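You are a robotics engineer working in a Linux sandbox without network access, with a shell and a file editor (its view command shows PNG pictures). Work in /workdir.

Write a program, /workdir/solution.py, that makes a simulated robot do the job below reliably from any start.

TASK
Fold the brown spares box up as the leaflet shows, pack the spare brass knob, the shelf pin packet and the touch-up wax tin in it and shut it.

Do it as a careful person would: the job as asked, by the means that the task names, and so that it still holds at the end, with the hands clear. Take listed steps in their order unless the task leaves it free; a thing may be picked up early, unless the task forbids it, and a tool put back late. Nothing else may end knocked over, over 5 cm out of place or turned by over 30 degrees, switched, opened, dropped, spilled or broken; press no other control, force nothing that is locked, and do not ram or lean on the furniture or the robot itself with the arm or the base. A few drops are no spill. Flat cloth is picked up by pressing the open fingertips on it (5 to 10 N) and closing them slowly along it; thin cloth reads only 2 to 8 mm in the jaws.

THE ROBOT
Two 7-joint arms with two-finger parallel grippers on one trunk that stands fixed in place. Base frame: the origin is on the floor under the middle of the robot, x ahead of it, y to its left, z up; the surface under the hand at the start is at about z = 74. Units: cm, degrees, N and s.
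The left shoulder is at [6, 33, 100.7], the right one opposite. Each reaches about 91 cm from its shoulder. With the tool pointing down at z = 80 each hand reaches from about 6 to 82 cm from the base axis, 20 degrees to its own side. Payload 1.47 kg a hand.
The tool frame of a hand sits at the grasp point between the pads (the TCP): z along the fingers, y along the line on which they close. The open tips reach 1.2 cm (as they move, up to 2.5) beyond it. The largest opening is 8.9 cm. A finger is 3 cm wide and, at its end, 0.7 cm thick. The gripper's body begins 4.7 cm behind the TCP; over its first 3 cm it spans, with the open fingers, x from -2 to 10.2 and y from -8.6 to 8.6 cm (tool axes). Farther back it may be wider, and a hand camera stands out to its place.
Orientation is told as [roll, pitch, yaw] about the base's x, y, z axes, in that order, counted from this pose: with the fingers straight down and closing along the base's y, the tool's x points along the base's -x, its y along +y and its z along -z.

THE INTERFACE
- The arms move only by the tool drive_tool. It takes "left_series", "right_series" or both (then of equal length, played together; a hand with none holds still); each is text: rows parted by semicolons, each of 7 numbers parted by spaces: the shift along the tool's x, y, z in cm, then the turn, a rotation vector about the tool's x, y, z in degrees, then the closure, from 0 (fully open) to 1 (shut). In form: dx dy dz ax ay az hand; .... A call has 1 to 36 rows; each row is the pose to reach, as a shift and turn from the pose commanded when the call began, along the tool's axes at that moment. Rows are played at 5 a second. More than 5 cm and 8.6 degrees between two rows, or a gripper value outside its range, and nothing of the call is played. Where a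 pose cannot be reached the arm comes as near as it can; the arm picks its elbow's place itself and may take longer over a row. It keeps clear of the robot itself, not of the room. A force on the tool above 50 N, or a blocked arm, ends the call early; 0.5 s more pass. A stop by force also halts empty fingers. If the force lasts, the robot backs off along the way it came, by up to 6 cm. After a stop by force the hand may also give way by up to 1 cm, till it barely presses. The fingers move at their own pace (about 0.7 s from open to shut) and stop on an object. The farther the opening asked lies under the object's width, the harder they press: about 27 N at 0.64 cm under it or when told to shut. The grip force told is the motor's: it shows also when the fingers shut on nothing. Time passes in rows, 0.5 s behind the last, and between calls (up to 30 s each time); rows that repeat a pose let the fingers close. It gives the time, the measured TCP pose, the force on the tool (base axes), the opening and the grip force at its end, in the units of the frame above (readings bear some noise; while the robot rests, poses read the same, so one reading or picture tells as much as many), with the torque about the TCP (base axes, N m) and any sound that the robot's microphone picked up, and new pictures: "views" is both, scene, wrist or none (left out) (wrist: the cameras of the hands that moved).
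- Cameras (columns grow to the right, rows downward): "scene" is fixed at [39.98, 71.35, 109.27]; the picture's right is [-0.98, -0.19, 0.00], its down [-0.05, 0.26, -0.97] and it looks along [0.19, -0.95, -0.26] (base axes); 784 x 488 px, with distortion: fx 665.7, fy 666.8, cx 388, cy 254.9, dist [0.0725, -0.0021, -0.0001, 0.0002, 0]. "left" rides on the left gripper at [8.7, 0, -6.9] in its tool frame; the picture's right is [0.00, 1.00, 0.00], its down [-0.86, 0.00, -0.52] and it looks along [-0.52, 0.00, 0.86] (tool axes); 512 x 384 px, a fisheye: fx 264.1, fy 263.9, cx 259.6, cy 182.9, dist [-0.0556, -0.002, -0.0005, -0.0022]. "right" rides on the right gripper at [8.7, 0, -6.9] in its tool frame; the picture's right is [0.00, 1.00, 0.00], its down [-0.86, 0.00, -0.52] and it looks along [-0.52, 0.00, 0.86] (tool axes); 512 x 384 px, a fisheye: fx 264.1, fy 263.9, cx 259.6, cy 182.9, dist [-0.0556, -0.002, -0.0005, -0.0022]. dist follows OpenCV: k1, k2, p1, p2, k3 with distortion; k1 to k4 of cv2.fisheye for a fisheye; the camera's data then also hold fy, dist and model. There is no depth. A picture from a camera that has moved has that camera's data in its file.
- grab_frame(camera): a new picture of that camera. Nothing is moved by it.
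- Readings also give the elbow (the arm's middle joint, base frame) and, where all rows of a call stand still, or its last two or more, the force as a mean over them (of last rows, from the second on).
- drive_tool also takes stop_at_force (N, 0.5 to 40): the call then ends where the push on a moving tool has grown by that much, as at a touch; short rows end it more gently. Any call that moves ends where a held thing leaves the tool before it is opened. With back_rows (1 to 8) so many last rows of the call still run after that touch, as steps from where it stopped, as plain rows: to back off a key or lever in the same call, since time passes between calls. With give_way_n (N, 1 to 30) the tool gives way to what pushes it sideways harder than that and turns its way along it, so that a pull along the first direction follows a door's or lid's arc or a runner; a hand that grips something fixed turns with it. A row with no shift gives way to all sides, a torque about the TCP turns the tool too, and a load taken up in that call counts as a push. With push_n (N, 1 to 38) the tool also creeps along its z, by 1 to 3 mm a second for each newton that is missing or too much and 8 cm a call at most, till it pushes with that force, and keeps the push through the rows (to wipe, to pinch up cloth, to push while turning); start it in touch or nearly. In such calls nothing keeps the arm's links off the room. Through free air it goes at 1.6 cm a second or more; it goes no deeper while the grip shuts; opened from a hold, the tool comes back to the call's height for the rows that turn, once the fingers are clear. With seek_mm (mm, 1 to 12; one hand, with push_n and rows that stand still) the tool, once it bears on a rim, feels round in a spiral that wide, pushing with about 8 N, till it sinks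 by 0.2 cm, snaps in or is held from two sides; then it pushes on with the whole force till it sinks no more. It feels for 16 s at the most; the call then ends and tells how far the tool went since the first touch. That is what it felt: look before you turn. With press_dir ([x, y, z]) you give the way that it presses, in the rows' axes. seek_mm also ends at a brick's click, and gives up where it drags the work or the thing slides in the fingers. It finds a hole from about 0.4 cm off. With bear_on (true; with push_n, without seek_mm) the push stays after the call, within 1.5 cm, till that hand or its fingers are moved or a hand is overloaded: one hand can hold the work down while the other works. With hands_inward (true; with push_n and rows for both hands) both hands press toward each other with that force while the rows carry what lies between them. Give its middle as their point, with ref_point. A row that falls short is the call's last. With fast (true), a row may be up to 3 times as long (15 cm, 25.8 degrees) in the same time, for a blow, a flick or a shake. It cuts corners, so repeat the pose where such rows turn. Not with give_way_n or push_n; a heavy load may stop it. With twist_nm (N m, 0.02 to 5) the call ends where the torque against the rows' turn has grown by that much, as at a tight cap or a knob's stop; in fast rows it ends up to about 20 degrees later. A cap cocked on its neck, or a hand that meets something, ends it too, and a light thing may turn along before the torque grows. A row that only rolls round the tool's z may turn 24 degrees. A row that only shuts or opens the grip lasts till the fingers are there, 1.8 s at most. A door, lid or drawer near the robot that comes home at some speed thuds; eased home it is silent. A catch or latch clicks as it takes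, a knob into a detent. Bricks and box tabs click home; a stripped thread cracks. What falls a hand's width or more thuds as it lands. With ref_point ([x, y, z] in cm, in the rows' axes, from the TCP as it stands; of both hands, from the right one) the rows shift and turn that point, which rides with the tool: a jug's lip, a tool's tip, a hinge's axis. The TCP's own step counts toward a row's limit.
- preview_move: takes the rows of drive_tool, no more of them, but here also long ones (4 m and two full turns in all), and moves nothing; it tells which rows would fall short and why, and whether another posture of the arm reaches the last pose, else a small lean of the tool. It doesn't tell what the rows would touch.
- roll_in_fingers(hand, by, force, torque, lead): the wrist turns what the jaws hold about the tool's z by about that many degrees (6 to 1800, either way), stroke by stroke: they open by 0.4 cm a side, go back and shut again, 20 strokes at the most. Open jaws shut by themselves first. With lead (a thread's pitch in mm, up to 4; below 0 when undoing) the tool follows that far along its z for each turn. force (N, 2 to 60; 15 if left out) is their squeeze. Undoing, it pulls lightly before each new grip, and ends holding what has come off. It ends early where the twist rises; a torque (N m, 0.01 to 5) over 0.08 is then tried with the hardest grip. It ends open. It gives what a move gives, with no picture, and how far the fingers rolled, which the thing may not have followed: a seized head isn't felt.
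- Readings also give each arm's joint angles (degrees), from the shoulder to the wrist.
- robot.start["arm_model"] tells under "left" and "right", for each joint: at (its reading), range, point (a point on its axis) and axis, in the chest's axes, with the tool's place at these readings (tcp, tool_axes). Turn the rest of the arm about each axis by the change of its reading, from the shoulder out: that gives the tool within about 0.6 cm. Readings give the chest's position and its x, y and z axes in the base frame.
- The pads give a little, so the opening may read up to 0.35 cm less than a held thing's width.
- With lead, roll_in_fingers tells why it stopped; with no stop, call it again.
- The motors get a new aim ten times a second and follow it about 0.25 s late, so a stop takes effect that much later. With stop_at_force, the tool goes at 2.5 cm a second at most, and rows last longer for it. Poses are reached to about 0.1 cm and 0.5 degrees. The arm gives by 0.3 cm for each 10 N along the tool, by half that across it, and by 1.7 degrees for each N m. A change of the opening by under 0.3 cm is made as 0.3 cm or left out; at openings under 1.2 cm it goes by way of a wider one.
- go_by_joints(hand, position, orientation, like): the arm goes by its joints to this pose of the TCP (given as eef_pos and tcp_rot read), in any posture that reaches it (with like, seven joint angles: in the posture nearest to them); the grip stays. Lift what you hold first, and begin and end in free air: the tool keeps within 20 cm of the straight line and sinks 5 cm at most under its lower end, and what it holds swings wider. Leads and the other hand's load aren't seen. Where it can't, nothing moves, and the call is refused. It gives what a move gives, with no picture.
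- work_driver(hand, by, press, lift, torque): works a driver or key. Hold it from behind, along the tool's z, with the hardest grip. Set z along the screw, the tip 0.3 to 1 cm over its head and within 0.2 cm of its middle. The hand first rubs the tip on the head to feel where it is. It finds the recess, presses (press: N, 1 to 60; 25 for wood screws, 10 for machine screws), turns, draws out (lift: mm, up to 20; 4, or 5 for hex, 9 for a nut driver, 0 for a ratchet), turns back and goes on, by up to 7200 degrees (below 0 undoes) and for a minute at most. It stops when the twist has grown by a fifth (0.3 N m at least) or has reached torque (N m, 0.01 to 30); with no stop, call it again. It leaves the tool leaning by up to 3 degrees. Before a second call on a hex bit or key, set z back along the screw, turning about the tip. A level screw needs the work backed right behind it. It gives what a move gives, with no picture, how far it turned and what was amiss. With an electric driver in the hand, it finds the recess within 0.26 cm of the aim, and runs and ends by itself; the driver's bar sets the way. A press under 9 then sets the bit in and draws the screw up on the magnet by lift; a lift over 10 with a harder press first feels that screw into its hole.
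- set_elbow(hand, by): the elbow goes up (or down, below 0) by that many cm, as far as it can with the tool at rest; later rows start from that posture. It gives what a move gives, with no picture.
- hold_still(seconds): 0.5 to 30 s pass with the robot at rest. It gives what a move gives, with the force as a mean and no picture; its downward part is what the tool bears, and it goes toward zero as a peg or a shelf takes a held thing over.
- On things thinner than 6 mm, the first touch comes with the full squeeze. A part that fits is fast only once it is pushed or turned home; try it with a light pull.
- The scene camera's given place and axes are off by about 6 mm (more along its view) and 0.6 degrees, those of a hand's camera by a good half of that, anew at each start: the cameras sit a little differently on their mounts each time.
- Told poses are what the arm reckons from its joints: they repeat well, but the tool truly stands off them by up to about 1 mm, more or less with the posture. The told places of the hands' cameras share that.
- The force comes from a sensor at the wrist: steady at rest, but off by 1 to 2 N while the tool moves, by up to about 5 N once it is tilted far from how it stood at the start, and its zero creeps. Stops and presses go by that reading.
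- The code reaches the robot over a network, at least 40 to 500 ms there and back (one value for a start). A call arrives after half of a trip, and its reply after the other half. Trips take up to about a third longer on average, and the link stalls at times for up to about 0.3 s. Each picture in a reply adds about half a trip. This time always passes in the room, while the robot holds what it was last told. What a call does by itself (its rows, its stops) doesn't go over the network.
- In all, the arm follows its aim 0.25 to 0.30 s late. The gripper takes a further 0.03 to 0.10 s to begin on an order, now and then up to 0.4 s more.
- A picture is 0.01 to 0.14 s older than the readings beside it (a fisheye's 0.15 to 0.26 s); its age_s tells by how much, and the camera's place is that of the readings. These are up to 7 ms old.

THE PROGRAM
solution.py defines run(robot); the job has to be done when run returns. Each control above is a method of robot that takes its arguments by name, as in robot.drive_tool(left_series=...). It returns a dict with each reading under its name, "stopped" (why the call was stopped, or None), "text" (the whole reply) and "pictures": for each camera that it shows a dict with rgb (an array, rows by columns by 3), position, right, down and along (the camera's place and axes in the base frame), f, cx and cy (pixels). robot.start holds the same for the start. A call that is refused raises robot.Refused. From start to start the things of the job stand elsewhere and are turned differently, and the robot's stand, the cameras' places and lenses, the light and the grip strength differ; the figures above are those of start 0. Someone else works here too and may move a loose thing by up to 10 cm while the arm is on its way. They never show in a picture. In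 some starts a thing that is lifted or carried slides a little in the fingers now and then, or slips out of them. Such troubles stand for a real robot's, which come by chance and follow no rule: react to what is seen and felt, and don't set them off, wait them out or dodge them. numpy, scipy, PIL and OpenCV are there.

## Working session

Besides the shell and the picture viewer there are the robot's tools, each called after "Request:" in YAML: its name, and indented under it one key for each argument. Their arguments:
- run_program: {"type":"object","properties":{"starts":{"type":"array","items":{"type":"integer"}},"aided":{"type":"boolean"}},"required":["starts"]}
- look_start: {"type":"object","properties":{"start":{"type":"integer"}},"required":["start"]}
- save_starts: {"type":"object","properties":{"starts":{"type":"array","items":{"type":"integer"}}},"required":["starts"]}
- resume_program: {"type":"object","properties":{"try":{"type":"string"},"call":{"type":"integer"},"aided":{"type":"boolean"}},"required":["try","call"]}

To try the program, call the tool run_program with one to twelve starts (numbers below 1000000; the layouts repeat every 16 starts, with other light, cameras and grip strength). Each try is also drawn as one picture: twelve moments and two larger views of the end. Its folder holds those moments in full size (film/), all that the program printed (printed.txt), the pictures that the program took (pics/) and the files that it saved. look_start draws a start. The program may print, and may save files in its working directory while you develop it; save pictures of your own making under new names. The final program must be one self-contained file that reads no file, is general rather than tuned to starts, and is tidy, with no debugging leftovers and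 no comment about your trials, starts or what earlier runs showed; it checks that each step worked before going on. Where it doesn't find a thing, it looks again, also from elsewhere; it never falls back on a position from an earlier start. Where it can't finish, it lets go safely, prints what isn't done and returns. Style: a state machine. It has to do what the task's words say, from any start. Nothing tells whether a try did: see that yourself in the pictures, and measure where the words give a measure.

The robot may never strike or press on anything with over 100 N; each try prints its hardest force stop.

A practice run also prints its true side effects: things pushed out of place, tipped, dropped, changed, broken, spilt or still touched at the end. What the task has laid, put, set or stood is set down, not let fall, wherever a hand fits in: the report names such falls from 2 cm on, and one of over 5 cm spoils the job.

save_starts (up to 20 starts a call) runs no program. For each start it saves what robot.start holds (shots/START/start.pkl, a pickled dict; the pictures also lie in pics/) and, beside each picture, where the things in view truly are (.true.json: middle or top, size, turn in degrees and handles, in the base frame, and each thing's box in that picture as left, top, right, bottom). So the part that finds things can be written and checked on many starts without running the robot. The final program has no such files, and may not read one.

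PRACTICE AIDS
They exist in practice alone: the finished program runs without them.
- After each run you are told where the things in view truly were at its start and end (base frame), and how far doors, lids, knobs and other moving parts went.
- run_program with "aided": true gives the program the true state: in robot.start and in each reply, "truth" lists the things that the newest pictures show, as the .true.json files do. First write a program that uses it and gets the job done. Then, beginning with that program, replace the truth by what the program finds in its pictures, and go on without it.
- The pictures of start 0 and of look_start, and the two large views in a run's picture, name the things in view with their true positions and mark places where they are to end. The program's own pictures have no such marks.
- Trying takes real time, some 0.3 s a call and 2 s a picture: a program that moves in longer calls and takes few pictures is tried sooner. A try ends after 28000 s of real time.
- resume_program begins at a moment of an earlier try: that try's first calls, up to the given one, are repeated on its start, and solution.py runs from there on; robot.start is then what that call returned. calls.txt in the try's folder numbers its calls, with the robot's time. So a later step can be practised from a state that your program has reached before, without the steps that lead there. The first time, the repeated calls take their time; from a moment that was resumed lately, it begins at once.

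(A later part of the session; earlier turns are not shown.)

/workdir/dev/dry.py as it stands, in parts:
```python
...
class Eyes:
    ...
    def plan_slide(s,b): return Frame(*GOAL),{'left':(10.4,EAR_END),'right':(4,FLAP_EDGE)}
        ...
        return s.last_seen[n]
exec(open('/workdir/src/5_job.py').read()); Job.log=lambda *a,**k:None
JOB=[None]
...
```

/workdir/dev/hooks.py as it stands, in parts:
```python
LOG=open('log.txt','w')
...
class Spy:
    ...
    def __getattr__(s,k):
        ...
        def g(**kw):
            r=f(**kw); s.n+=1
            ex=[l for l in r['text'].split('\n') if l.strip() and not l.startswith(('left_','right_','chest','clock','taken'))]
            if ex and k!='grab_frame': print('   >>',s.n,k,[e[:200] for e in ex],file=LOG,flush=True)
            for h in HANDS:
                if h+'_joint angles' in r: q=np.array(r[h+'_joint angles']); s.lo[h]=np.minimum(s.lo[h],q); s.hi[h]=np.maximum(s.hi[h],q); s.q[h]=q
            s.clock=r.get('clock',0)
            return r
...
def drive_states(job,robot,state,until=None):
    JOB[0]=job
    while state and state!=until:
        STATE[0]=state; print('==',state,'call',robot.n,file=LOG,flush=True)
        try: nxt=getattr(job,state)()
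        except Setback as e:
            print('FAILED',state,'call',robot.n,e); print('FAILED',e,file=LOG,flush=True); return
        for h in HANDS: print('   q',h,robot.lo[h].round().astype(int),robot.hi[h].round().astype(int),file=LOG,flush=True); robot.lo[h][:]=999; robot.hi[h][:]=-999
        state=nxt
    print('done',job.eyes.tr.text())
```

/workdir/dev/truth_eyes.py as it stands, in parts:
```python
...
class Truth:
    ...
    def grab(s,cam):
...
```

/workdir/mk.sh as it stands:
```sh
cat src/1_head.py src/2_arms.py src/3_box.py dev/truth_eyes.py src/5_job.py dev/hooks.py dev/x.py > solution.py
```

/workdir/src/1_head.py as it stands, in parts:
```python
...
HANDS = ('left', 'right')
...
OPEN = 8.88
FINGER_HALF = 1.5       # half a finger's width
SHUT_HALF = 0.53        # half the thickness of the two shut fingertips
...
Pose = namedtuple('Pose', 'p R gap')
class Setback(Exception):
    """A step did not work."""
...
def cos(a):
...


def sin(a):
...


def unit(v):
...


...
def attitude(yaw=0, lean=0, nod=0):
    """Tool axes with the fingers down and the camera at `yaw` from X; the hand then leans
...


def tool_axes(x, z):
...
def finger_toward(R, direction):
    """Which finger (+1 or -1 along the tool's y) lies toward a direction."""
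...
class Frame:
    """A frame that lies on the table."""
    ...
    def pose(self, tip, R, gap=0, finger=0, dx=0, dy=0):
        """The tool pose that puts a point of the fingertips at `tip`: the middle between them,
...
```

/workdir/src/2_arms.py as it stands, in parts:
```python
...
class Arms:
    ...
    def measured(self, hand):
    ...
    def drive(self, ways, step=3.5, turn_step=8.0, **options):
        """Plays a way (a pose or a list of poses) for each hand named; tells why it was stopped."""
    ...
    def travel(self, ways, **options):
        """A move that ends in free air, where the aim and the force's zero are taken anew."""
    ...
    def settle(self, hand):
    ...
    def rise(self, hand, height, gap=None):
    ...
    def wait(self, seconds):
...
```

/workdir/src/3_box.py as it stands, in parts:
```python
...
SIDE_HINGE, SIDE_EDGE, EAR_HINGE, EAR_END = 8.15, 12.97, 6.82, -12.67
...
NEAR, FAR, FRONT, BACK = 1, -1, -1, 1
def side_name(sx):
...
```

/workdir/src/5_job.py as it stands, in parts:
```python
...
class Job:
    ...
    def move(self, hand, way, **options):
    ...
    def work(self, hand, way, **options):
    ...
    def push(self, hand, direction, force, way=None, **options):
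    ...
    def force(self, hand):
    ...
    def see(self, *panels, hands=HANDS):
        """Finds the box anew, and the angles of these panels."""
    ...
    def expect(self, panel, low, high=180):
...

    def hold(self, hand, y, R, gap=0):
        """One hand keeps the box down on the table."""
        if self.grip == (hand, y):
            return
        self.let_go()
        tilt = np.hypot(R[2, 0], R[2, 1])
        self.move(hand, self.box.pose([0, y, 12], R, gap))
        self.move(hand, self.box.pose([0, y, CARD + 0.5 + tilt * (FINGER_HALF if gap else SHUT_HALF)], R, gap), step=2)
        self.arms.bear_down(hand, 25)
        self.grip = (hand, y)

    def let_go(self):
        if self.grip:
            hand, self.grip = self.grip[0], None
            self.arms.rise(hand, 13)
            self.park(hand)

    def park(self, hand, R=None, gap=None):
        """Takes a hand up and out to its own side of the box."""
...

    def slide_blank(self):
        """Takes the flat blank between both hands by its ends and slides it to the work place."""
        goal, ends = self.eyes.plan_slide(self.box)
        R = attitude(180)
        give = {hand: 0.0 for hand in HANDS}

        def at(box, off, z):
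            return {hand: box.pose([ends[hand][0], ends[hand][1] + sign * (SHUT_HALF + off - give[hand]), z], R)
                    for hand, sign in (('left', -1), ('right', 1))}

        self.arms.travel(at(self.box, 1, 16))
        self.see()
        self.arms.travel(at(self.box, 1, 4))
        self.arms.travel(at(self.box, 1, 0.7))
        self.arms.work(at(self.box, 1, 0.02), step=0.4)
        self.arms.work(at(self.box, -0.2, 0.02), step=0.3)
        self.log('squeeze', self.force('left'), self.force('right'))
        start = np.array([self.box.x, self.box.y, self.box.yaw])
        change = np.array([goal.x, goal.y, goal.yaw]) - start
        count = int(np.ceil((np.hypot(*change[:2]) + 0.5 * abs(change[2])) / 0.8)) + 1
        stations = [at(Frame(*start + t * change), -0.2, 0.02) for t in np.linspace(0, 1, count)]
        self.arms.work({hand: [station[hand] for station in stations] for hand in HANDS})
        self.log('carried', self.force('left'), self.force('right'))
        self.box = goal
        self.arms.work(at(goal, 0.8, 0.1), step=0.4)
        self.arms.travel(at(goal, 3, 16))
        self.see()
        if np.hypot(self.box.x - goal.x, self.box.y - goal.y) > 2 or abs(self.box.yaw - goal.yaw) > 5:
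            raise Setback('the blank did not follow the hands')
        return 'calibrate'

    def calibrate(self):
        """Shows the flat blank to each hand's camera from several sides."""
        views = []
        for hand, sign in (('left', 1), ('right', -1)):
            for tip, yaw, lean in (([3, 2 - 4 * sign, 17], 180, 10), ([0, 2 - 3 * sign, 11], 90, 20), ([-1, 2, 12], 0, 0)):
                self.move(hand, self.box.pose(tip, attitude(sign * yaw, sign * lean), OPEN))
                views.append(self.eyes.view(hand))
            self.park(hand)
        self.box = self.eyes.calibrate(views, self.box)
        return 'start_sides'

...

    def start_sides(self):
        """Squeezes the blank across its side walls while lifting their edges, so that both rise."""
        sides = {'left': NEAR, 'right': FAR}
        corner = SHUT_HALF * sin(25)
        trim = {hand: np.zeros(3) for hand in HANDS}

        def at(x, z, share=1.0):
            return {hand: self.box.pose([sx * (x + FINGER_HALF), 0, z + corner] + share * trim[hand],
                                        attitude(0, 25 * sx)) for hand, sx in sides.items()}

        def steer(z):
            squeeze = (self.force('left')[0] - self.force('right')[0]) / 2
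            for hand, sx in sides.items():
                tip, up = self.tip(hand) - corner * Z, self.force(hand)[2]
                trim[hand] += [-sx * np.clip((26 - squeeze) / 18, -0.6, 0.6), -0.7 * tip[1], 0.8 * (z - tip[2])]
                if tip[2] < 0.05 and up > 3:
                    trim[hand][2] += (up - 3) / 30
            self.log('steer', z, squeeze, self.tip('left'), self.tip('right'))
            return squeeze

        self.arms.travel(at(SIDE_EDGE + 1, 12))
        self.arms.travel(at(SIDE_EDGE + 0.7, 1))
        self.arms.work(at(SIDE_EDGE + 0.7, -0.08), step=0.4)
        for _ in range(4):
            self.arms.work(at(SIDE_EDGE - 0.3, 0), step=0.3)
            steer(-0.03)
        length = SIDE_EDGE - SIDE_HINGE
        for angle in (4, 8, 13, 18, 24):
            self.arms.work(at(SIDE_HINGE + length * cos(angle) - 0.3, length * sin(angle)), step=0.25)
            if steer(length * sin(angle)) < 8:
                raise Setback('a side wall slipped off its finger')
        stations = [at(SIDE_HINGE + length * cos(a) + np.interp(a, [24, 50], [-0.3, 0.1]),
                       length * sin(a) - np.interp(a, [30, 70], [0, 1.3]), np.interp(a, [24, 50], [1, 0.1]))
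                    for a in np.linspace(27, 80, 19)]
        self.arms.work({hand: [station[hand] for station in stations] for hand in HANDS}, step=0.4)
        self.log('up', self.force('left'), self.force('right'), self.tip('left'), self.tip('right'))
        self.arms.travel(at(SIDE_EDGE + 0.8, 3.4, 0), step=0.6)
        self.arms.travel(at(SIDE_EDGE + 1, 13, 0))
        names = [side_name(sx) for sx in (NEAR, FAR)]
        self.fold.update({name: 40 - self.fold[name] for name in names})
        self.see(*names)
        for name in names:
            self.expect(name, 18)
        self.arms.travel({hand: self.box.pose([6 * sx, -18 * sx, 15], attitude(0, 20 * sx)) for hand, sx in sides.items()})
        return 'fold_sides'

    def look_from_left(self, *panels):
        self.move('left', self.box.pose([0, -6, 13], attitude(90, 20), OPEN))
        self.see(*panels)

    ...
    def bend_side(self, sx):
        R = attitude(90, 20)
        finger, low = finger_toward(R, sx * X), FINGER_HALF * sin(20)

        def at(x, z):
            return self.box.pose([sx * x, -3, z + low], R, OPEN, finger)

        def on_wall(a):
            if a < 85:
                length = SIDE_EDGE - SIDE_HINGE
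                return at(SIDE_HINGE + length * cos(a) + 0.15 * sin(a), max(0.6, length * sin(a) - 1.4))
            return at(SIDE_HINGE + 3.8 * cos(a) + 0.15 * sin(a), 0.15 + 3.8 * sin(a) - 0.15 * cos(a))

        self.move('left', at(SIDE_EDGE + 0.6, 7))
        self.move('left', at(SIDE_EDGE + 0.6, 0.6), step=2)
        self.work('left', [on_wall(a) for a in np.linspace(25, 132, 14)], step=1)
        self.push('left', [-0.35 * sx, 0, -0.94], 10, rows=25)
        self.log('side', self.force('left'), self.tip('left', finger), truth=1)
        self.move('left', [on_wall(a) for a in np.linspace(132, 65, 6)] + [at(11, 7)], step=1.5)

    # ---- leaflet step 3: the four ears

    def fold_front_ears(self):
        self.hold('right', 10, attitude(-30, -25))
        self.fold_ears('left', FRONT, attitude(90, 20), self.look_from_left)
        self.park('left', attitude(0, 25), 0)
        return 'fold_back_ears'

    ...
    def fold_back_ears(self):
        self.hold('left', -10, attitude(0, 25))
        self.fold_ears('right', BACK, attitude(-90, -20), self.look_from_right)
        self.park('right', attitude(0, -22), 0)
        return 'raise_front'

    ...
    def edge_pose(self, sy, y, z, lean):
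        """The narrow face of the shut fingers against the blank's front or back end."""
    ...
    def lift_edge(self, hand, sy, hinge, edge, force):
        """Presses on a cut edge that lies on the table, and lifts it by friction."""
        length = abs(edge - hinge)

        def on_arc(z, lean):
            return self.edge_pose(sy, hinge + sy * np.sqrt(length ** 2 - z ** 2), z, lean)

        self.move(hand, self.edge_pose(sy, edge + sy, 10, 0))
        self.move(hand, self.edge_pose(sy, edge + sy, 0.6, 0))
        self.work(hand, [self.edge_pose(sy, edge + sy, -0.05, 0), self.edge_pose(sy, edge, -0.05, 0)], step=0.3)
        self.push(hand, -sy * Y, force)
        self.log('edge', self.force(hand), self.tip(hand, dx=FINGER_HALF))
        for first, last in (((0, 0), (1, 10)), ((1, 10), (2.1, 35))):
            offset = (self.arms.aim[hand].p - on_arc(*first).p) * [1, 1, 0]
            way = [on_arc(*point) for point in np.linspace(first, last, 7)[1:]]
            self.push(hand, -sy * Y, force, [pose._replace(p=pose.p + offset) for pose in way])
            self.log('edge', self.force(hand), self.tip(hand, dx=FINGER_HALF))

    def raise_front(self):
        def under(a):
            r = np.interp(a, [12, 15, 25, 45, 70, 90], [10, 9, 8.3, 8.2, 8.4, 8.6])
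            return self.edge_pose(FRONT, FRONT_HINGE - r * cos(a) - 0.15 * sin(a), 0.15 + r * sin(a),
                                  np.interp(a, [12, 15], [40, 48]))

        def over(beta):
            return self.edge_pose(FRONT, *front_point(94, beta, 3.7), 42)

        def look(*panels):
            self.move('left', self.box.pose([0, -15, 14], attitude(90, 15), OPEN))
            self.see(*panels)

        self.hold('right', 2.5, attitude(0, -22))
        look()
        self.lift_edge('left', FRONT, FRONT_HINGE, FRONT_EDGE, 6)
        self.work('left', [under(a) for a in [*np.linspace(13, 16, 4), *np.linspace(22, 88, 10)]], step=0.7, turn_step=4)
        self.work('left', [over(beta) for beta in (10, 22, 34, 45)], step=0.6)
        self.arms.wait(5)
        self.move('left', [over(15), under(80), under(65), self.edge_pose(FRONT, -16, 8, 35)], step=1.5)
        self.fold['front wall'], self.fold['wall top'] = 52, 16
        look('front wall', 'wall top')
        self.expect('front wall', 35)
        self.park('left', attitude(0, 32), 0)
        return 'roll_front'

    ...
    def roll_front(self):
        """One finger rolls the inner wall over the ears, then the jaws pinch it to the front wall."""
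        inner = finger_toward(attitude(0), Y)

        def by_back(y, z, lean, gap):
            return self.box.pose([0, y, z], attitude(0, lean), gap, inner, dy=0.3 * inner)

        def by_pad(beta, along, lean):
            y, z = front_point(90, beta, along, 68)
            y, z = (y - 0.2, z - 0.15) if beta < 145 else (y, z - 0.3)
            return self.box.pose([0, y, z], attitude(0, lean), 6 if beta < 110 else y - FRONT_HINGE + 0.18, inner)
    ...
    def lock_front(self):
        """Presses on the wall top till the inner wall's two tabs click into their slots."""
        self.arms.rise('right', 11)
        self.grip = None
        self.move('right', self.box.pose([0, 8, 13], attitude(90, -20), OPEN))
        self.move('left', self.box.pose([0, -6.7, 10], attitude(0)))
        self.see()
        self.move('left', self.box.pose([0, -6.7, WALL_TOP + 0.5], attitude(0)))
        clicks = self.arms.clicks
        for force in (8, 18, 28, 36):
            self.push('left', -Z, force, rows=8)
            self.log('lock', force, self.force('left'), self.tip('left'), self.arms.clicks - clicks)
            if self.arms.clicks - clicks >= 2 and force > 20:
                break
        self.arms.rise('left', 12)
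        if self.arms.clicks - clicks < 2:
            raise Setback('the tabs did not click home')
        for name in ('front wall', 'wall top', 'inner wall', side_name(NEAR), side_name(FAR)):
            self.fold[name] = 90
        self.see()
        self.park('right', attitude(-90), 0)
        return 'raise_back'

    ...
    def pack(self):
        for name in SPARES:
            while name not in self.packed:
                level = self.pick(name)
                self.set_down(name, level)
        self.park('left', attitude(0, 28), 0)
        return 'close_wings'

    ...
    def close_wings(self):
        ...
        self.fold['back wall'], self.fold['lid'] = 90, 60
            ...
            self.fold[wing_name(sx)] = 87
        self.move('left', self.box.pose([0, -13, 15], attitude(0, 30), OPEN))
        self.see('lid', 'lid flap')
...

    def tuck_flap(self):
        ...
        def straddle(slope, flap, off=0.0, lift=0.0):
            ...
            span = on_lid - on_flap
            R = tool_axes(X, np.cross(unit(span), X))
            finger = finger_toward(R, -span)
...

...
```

View /workdir/runs/038_start4/film.png

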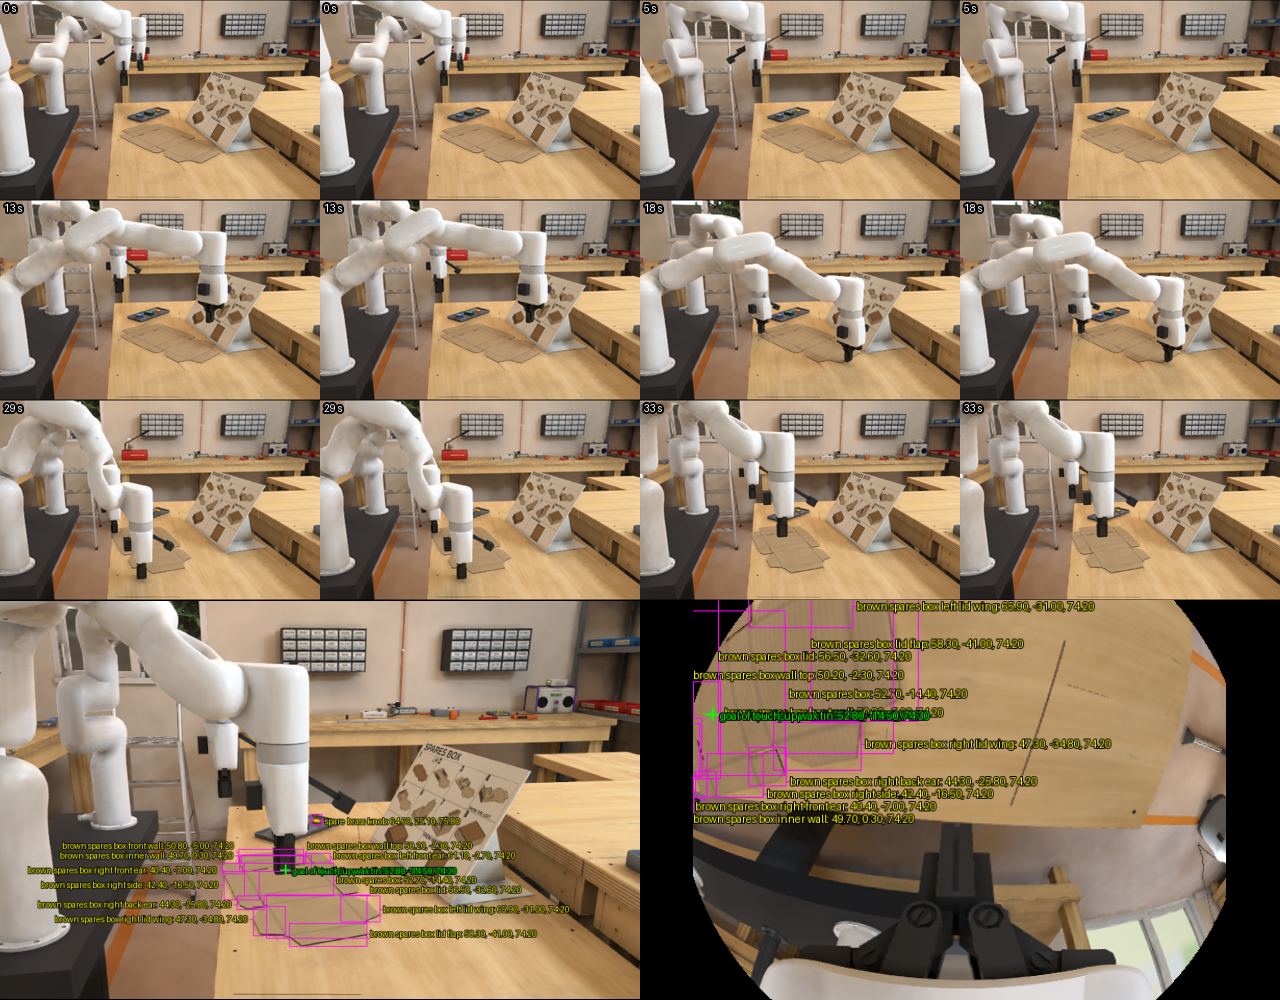

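```bash
cd /workdir && python3 - <<'E'
s=open('src/5_job.py').read()
def rep(a,b,n=1):
    global s
    assert s.count(a)>=1,a
    s=s.replace(a,b)
def between(a,b,new):
    global s
    i=s.index(a); j=s.index(b,i); s=s[:i]+new+s[j:]
between("    def slide_blank(self):","    def calibrate(self):",'''    def slide_blank(self):
        """Takes the flat blank between both hands by its ends and slides it to the work place."""
        goal, ends = self.eyes.plan_slide(self.box)
        sides = {'left': FRONT, 'right': BACK}

        def at(box, off, heights):
            return {hand: box.pose([ends[hand][0], ends[hand][1] + sy * (SHUT_HALF + off), heights[hand]], attitude(180))
                    for hand, sy in sides.items()}

        def both(z):
            return dict.fromkeys(HANDS, z)

        self.arms.travel(at(self.box, 1, both(16)))
        self.see()
        self.arms.travel(at(self.box, 1, both(0.7)))
        level = {hand: z + 0.08 for hand, z in self.feel_table(at(self.box, 1, both(-0.2))).items()}
        off = -0.2
        self.arms.work(at(self.box, 0.9, level))
        self.arms.work(at(self.box, off, level), step=0.3)
        start = np.array([self.box.x, self.box.y, self.box.yaw])
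        change = np.array([goal.x, goal.y, goal.yaw]) - start
        legs = int(np.ceil((np.hypot(*change[:2]) + 0.45 * abs(change[2])) / 6))
        for leg in range(legs):
            squeeze = (self.force('right')[1] - self.force('left')[1]) / 2
            self.log('slide', off, level['left'], level['right'], self.force('left'), self.force('right'))
            off -= np.clip((5.5 - squeeze) / 20, -0.15, 0.2)
            stations = [at(Frame(*start + t * change), off, level) for t in (leg + np.linspace(0, 1, 9)) / legs]
            self.arms.work({hand: [station[hand] for station in stations] for hand in HANDS})
            self.box = Frame(*start + (leg + 1) / legs * change)
        self.log('carried', self.force('left'), self.force('right'))
        self.arms.work(at(goal, 0.8, both(0.3)), step=0.4)
        self.arms.travel(at(goal, 1, both(16)))
        self.see()
        if np.hypot(self.box.x - goal.x, self.box.y - goal.y) > 2 or abs(self.box.yaw - goal.yaw) > 4:
            raise Setback('the blank did not follow the hands')
        return 'calibrate'

''')
rep("""    def hold(self, hand, y, R, gap=0):""","""    def feel_table(self, poses):
        \"\"\"Lowers fingertips to just under the table's level; tells at what heights they stay.\"\"\"
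        self.arms.work(poses, step=0.3)
        return {hand: self.tip(hand)[2] for hand in poses}

    def hold(self, hand, y, R, gap=0):""")
rep("([-1, 2, 12], 0, 0)","([-1, 2, 12], 20, 0)")
rep("""            self.park(hand)
        self.box = self.eyes.calibrate""","""            self.move(hand, self.box.pose([10 * sign, -16 * sign, 15], attitude(20 * sign, 20 * sign)))
        self.box = self.eyes.calibrate""")
between("    def start_sides(self):","    def look_from_left",'''    def start_sides(self):
        """Squeezes the blank across its side walls while lifting their edges, so that both rise."""
        sides = {'left': NEAR, 'right': FAR}
        length = SIDE_EDGE - SIDE_HINGE
        trim = {hand: np.zeros(3) for hand in HANDS}
        level = dict.fromkeys(HANDS, SHUT_HALF * sin(25))

        def at(x, z):
            return {hand: self.box.pose([sx * (x + FINGER_HALF), 0, level[hand] + z] + trim[hand], attitude(0, 25 * sx))
                    for hand, sx in sides.items()}

        def steer(angle):
            squeeze = (self.force('left')[0] - self.force('right')[0]) / 2
            lack = np.clip((26 * cos(angle) - squeeze) / 18, -0.6, 0.6)
            for hand, sx in sides.items():
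                tip, up = self.tip(hand) - level[hand] * Z, self.force(hand)[2]
                trim[hand] += [-sx * lack, -0.7 * tip[1], 0.8 * (length * sin(angle) - tip[2])]
                if tip[2] < 0.05 and up > 3:
                    trim[hand][2] += (up - 3) / 30
            self.log('steer', angle, self.force('left'), self.force('right'), self.tip('left'), self.tip('right'))
            return squeeze

        self.arms.travel(at(SIDE_EDGE + 1, 12))
        self.see()
        self.arms.travel(at(SIDE_EDGE + 0.7, 0.8))
        level.update(self.feel_table(at(SIDE_EDGE + 0.7, -0.2)))
        self.log('level', level['left'], level['right'])
        for _ in range(4):
            self.arms.work(at(SIDE_EDGE - 0.3, 0), step=0.3)
            steer(0)
        for angle in (4, 8, 13, 18, 24, 31, 38):
            self.arms.work(at(SIDE_HINGE + length * cos(angle) - 0.3, length * sin(angle)), step=0.25)
            if steer(angle) < 8:
                break
        else:
            self.arms.wait(3)
        trim = {hand: np.zeros(3) for hand in HANDS}
        self.arms.work(at(SIDE_EDGE + 0.8, 2.6), step=0.8)
        self.arms.travel(at(SIDE_EDGE + 1, 13))
        names = [side_name(sx) for sx in (NEAR, FAR)]
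        for name in names:
            self.fold[name] = 18
        self.see(*names)
        for name in names:
            self.expect(name, 7)
        self.arms.travel({hand: self.box.pose([6 * sx, -18 * sx, 15], attitude(45 * sx, 20 * sx)) for hand, sx in sides.items()})
        return 'fold_sides'

''')
between("        def on_wall(a):","        self.push('left', [-0.35",'''        def on_wall(a):
            if a < 85:
                return at(SIDE_HINGE + length * cos(a) + 0.15 * sin(a), length * sin(a) - overlap(a))
            return at(SIDE_HINGE + 3.8 * cos(a) + 0.15 * sin(a), 0.15 + 3.8 * sin(a) - 0.15 * cos(a))

        def overlap(a):
            return np.interp(a, [30, 60], [min(1.4, length * sin(rest) - 0.1), 1.4])

        length, rest = SIDE_EDGE - SIDE_HINGE, min(self.fold[side_name(sx)], 45)
        start = length * sin(rest) - overlap(rest)
        self.move('left', at(SIDE_EDGE + 0.6, 7))
        self.move('left', at(SIDE_EDGE + 0.6, start + 0.3), step=2)
        self.work('left', [on_wall(rest)] + [on_wall(a)._replace(p=on_wall(a).p - self.box.axes @ (sx * bite * X))
                                             for a, bite in ((rest, 0.35), (rest + 8, 0.35), (rest + 16, 0.2))], step=0.3)
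        self.work('left', [on_wall(a) for a in np.linspace(rest + 24, 132, 12)], step=1)
''')
rep("self.park('left', attitude(0, 25), 0)","self.park('left', attitude(180, 25), 0)")
rep("self.hold('left', -10, attitude(0, 25))","self.hold('left', -10, attitude(180, 25))")
rep("self.park('right', attitude(0, -22), 0)","self.park('right', attitude(180, -22), 0)")
rep("self.hold('right', 2.5, attitude(0, -22))","self.hold('right', 2.5, attitude(180, -22))")
rep("self.park('left', attitude(0, 32), 0)","self.park('left', attitude(180, 32), 0)")
rep("inner = finger_toward(attitude(0), Y)","inner = finger_toward(attitude(180), Y)")
rep("[0, y, z], attitude(0, lean)","[0, y, z], attitude(180, lean)")
rep("[0, -6.7, 10], attitude(0))","[0, -6.7, 10], attitude(180))")
rep("WALL_TOP + 0.5], attitude(0))","WALL_TOP + 0.5], attitude(180))")
rep("self.park('left', attitude(0, 28), 0)","self.park('left', attitude(45, 28), 0)")
rep("[0, -13, 15], attitude(0, 30), OPEN","[0, -15, 15], attitude(90, 30), OPEN")
rep("R = tool_axes(X, np.cross(unit(span), X))","R = tool_axes(-X, np.cross(unit(span), X))")
between("        def on_arc(z, lean):","        self.push(hand, -sy * Y, force)\n",'''        def on_arc(z, lean):
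            return self.edge_pose(sy, hinge + sy * np.sqrt(length ** 2 - z ** 2), level + z, lean)

        self.move(hand, self.edge_pose(sy, edge + sy, 10, 0))
        self.move(hand, self.edge_pose(sy, edge + sy, 0.6, 0))
        level = self.feel_table({hand: self.edge_pose(sy, edge + sy, -0.2, 0)})[hand]
        self.work(hand, [self.edge_pose(sy, edge + sy, level, 0), on_arc(0, 0)], step=0.3)
''')
s=s.rstrip('\n')+'''

    # ---- running the machine

    def retreat(self):
        """Lets go of the card and takes both hands up and aside."""
        holder = self.grip[0] if self.grip else None
        for hand in HANDS:
            if hand != holder:
                aim = self.arms.aim[hand] = self.arms.measured(hand)
                gap = min(OPEN, aim.gap + 1.5)
                self.arms.drive({hand: [aim._replace(gap=gap), Pose(aim.p - 6 * aim.R[:, 2], aim.R, gap)]}, step=1.5)
                self.arms.settle(hand)
                self.arms.rise(hand, 14)
                self.park(hand)
'''
open('src/5_job.py','w').write(s)
s=open('dev/hooks.py').read()
rep("l.startswith(('left_','right_','chest','clock','taken'))","l.startswith(('left_','right_','chest','clock','taken','left joints','right joints'))")
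rep("""            print('FAILED',state,'call',robot.n,e); print('FAILED',e,file=LOG,flush=True); return
""","""            print('FAILED',state,'call',robot.n,e); print('FAILED',e,file=LOG,flush=True); fails[state]+=1
            if fails[state]>=2 or state in('close_wings','tuck_flap','roll_front'): return
            job.retreat(); nxt=state; job.eyes.tr.grab('scene'); job.fold=Counter(job.eyes.tr.fold)
""")
rep("    JOB[0]=job\n","    JOB[0]=job; fails=Counter()\n")
rep("'call',robot.n,file=LOG","'call',robot.n,'t',getattr(robot,'clock',0),time.strftime('%H:%M:%S'),file=LOG")
open('dev/hooks.py','w').write(s)
E
python3 dev/dry.py; sh mk.sh
```

```text
survey           clear 19.8 (call 1) low 29.4 reach L 40-40 R 40-41 
slide_blank      clear 21.0 (call 3) low 5.6 reach L 38-49 R 35-41 
calibrate        clear 9.6 (call 20) low 15.1 reach L 33-59 R 38-50 
start_sides      clear 13.4 (call 35) low 3.6 reach L 34-38 R 47-55 
fold_sides       clear 3.3 (call 47) low 4.8 reach L 35-54 R 38-44 (12, 12, [8.0, 2.0, 12.0], [8.0, 10.0, 12.0])
fold_front_ears  clear 5.9 (call 63) low 4.8 reach L 31-53 R 38-38 
fold_back_ears   clear 7.3 (call 87) low 4.6 reach L 38-42 R 25-52 
raise_front      clear 5.2 (call 106) low 4.6 reach L 36-43 R 38-43 
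roll_front       clear 6.0 (call 125) low 7.6 reach L 36-51 R 38-43 
lock_front       clear 6.6 (call 132) low 11.4 reach L 51-52 R 38-42 
raise_back       clear 2.1 (call 156) low 5.1 reach L 47-52 R 39-50 (12, 2, [-0.0, 3.0, 14.0], [-0.0, 8.0, 17.0])
crease_wings     clear 6.4 (call 162) low 6.0 reach L 47-47 R 23-59 
crease_flap      clear 1.1 (call 173) low 6.0 reach L 37-47 R 33-49 (14, 6, [-0.0, 2.0, 17.0], [3.0, 8.0, 20.0])
pack             clear 17.7 (call 199) low 5.6 reach L 37-59 R 49-49 
close_wings      clear 7.2 (call 218) low 4.2 reach L 31-43 R 49-59 
tuck_flap        clear 4.5 (call 235) low 5.3 reach L 37-53 R 38-49 (12, 7, [0.0, 3.0, 15.0], [2.0, 14.0, 13.0])
242 calls 1776 rows
(47, -8, 184) [('lo', 0, 'fold_front_ears', 25.9), ('lo', 1, 'crease_wings', 19.0), ('hi', 0, 'calibrate', 53.7), ('hi', 1, 'crease_wings', 55.4)]
(47, -18, 184) [('lo', 0, 'close_wings', 32.5), ('lo', 1, 'crease_wings', 22.4), ('hi', 0, 'calibrate', 61.1), ('hi', 1, 'close_wings', 58.9)]
(47, -8, 192) [('lo', 0, 'close_wings', 24.9), ('lo', 1, 'crease_wings', 23.4), ('hi', 0, 'calibrate', 53.8), ('hi', 1, 'close_wings', 59.8)]
(54, -20, 184) [('lo', 0, 'close_wings', 39.1), ('lo', 1, 'crease_wings', 29.2), ('hi', 0, 'calibrate', 67.0), ('hi', 1, 'close_wings', 66.0)]
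(58, -6, 184) [('lo', 0, 'fold_front_ears', 34.1), ('lo', 1, 'crease_wings', 29.3), ('hi', 0, 'calibrate', 60.5), ('hi', 1, 'crease_wings', 66.0)]
(58, -6, 178) [('lo', 0, 'close_wings', 34.8), ('lo', 1, 'crease_wings', 26.2), ('hi', 0, 'fold_front_ears', 61.1), ('hi', 1, 'close_wings', 63.0)]
(53, -20, 180) [('lo', 0, 'fold_front_ears', 38.7), ('lo', 1, 'crease_wings', 26.1), ('hi', 0, 'calibrate', 66.3), ('hi', 1, 'close_wings', 62.7)]
```

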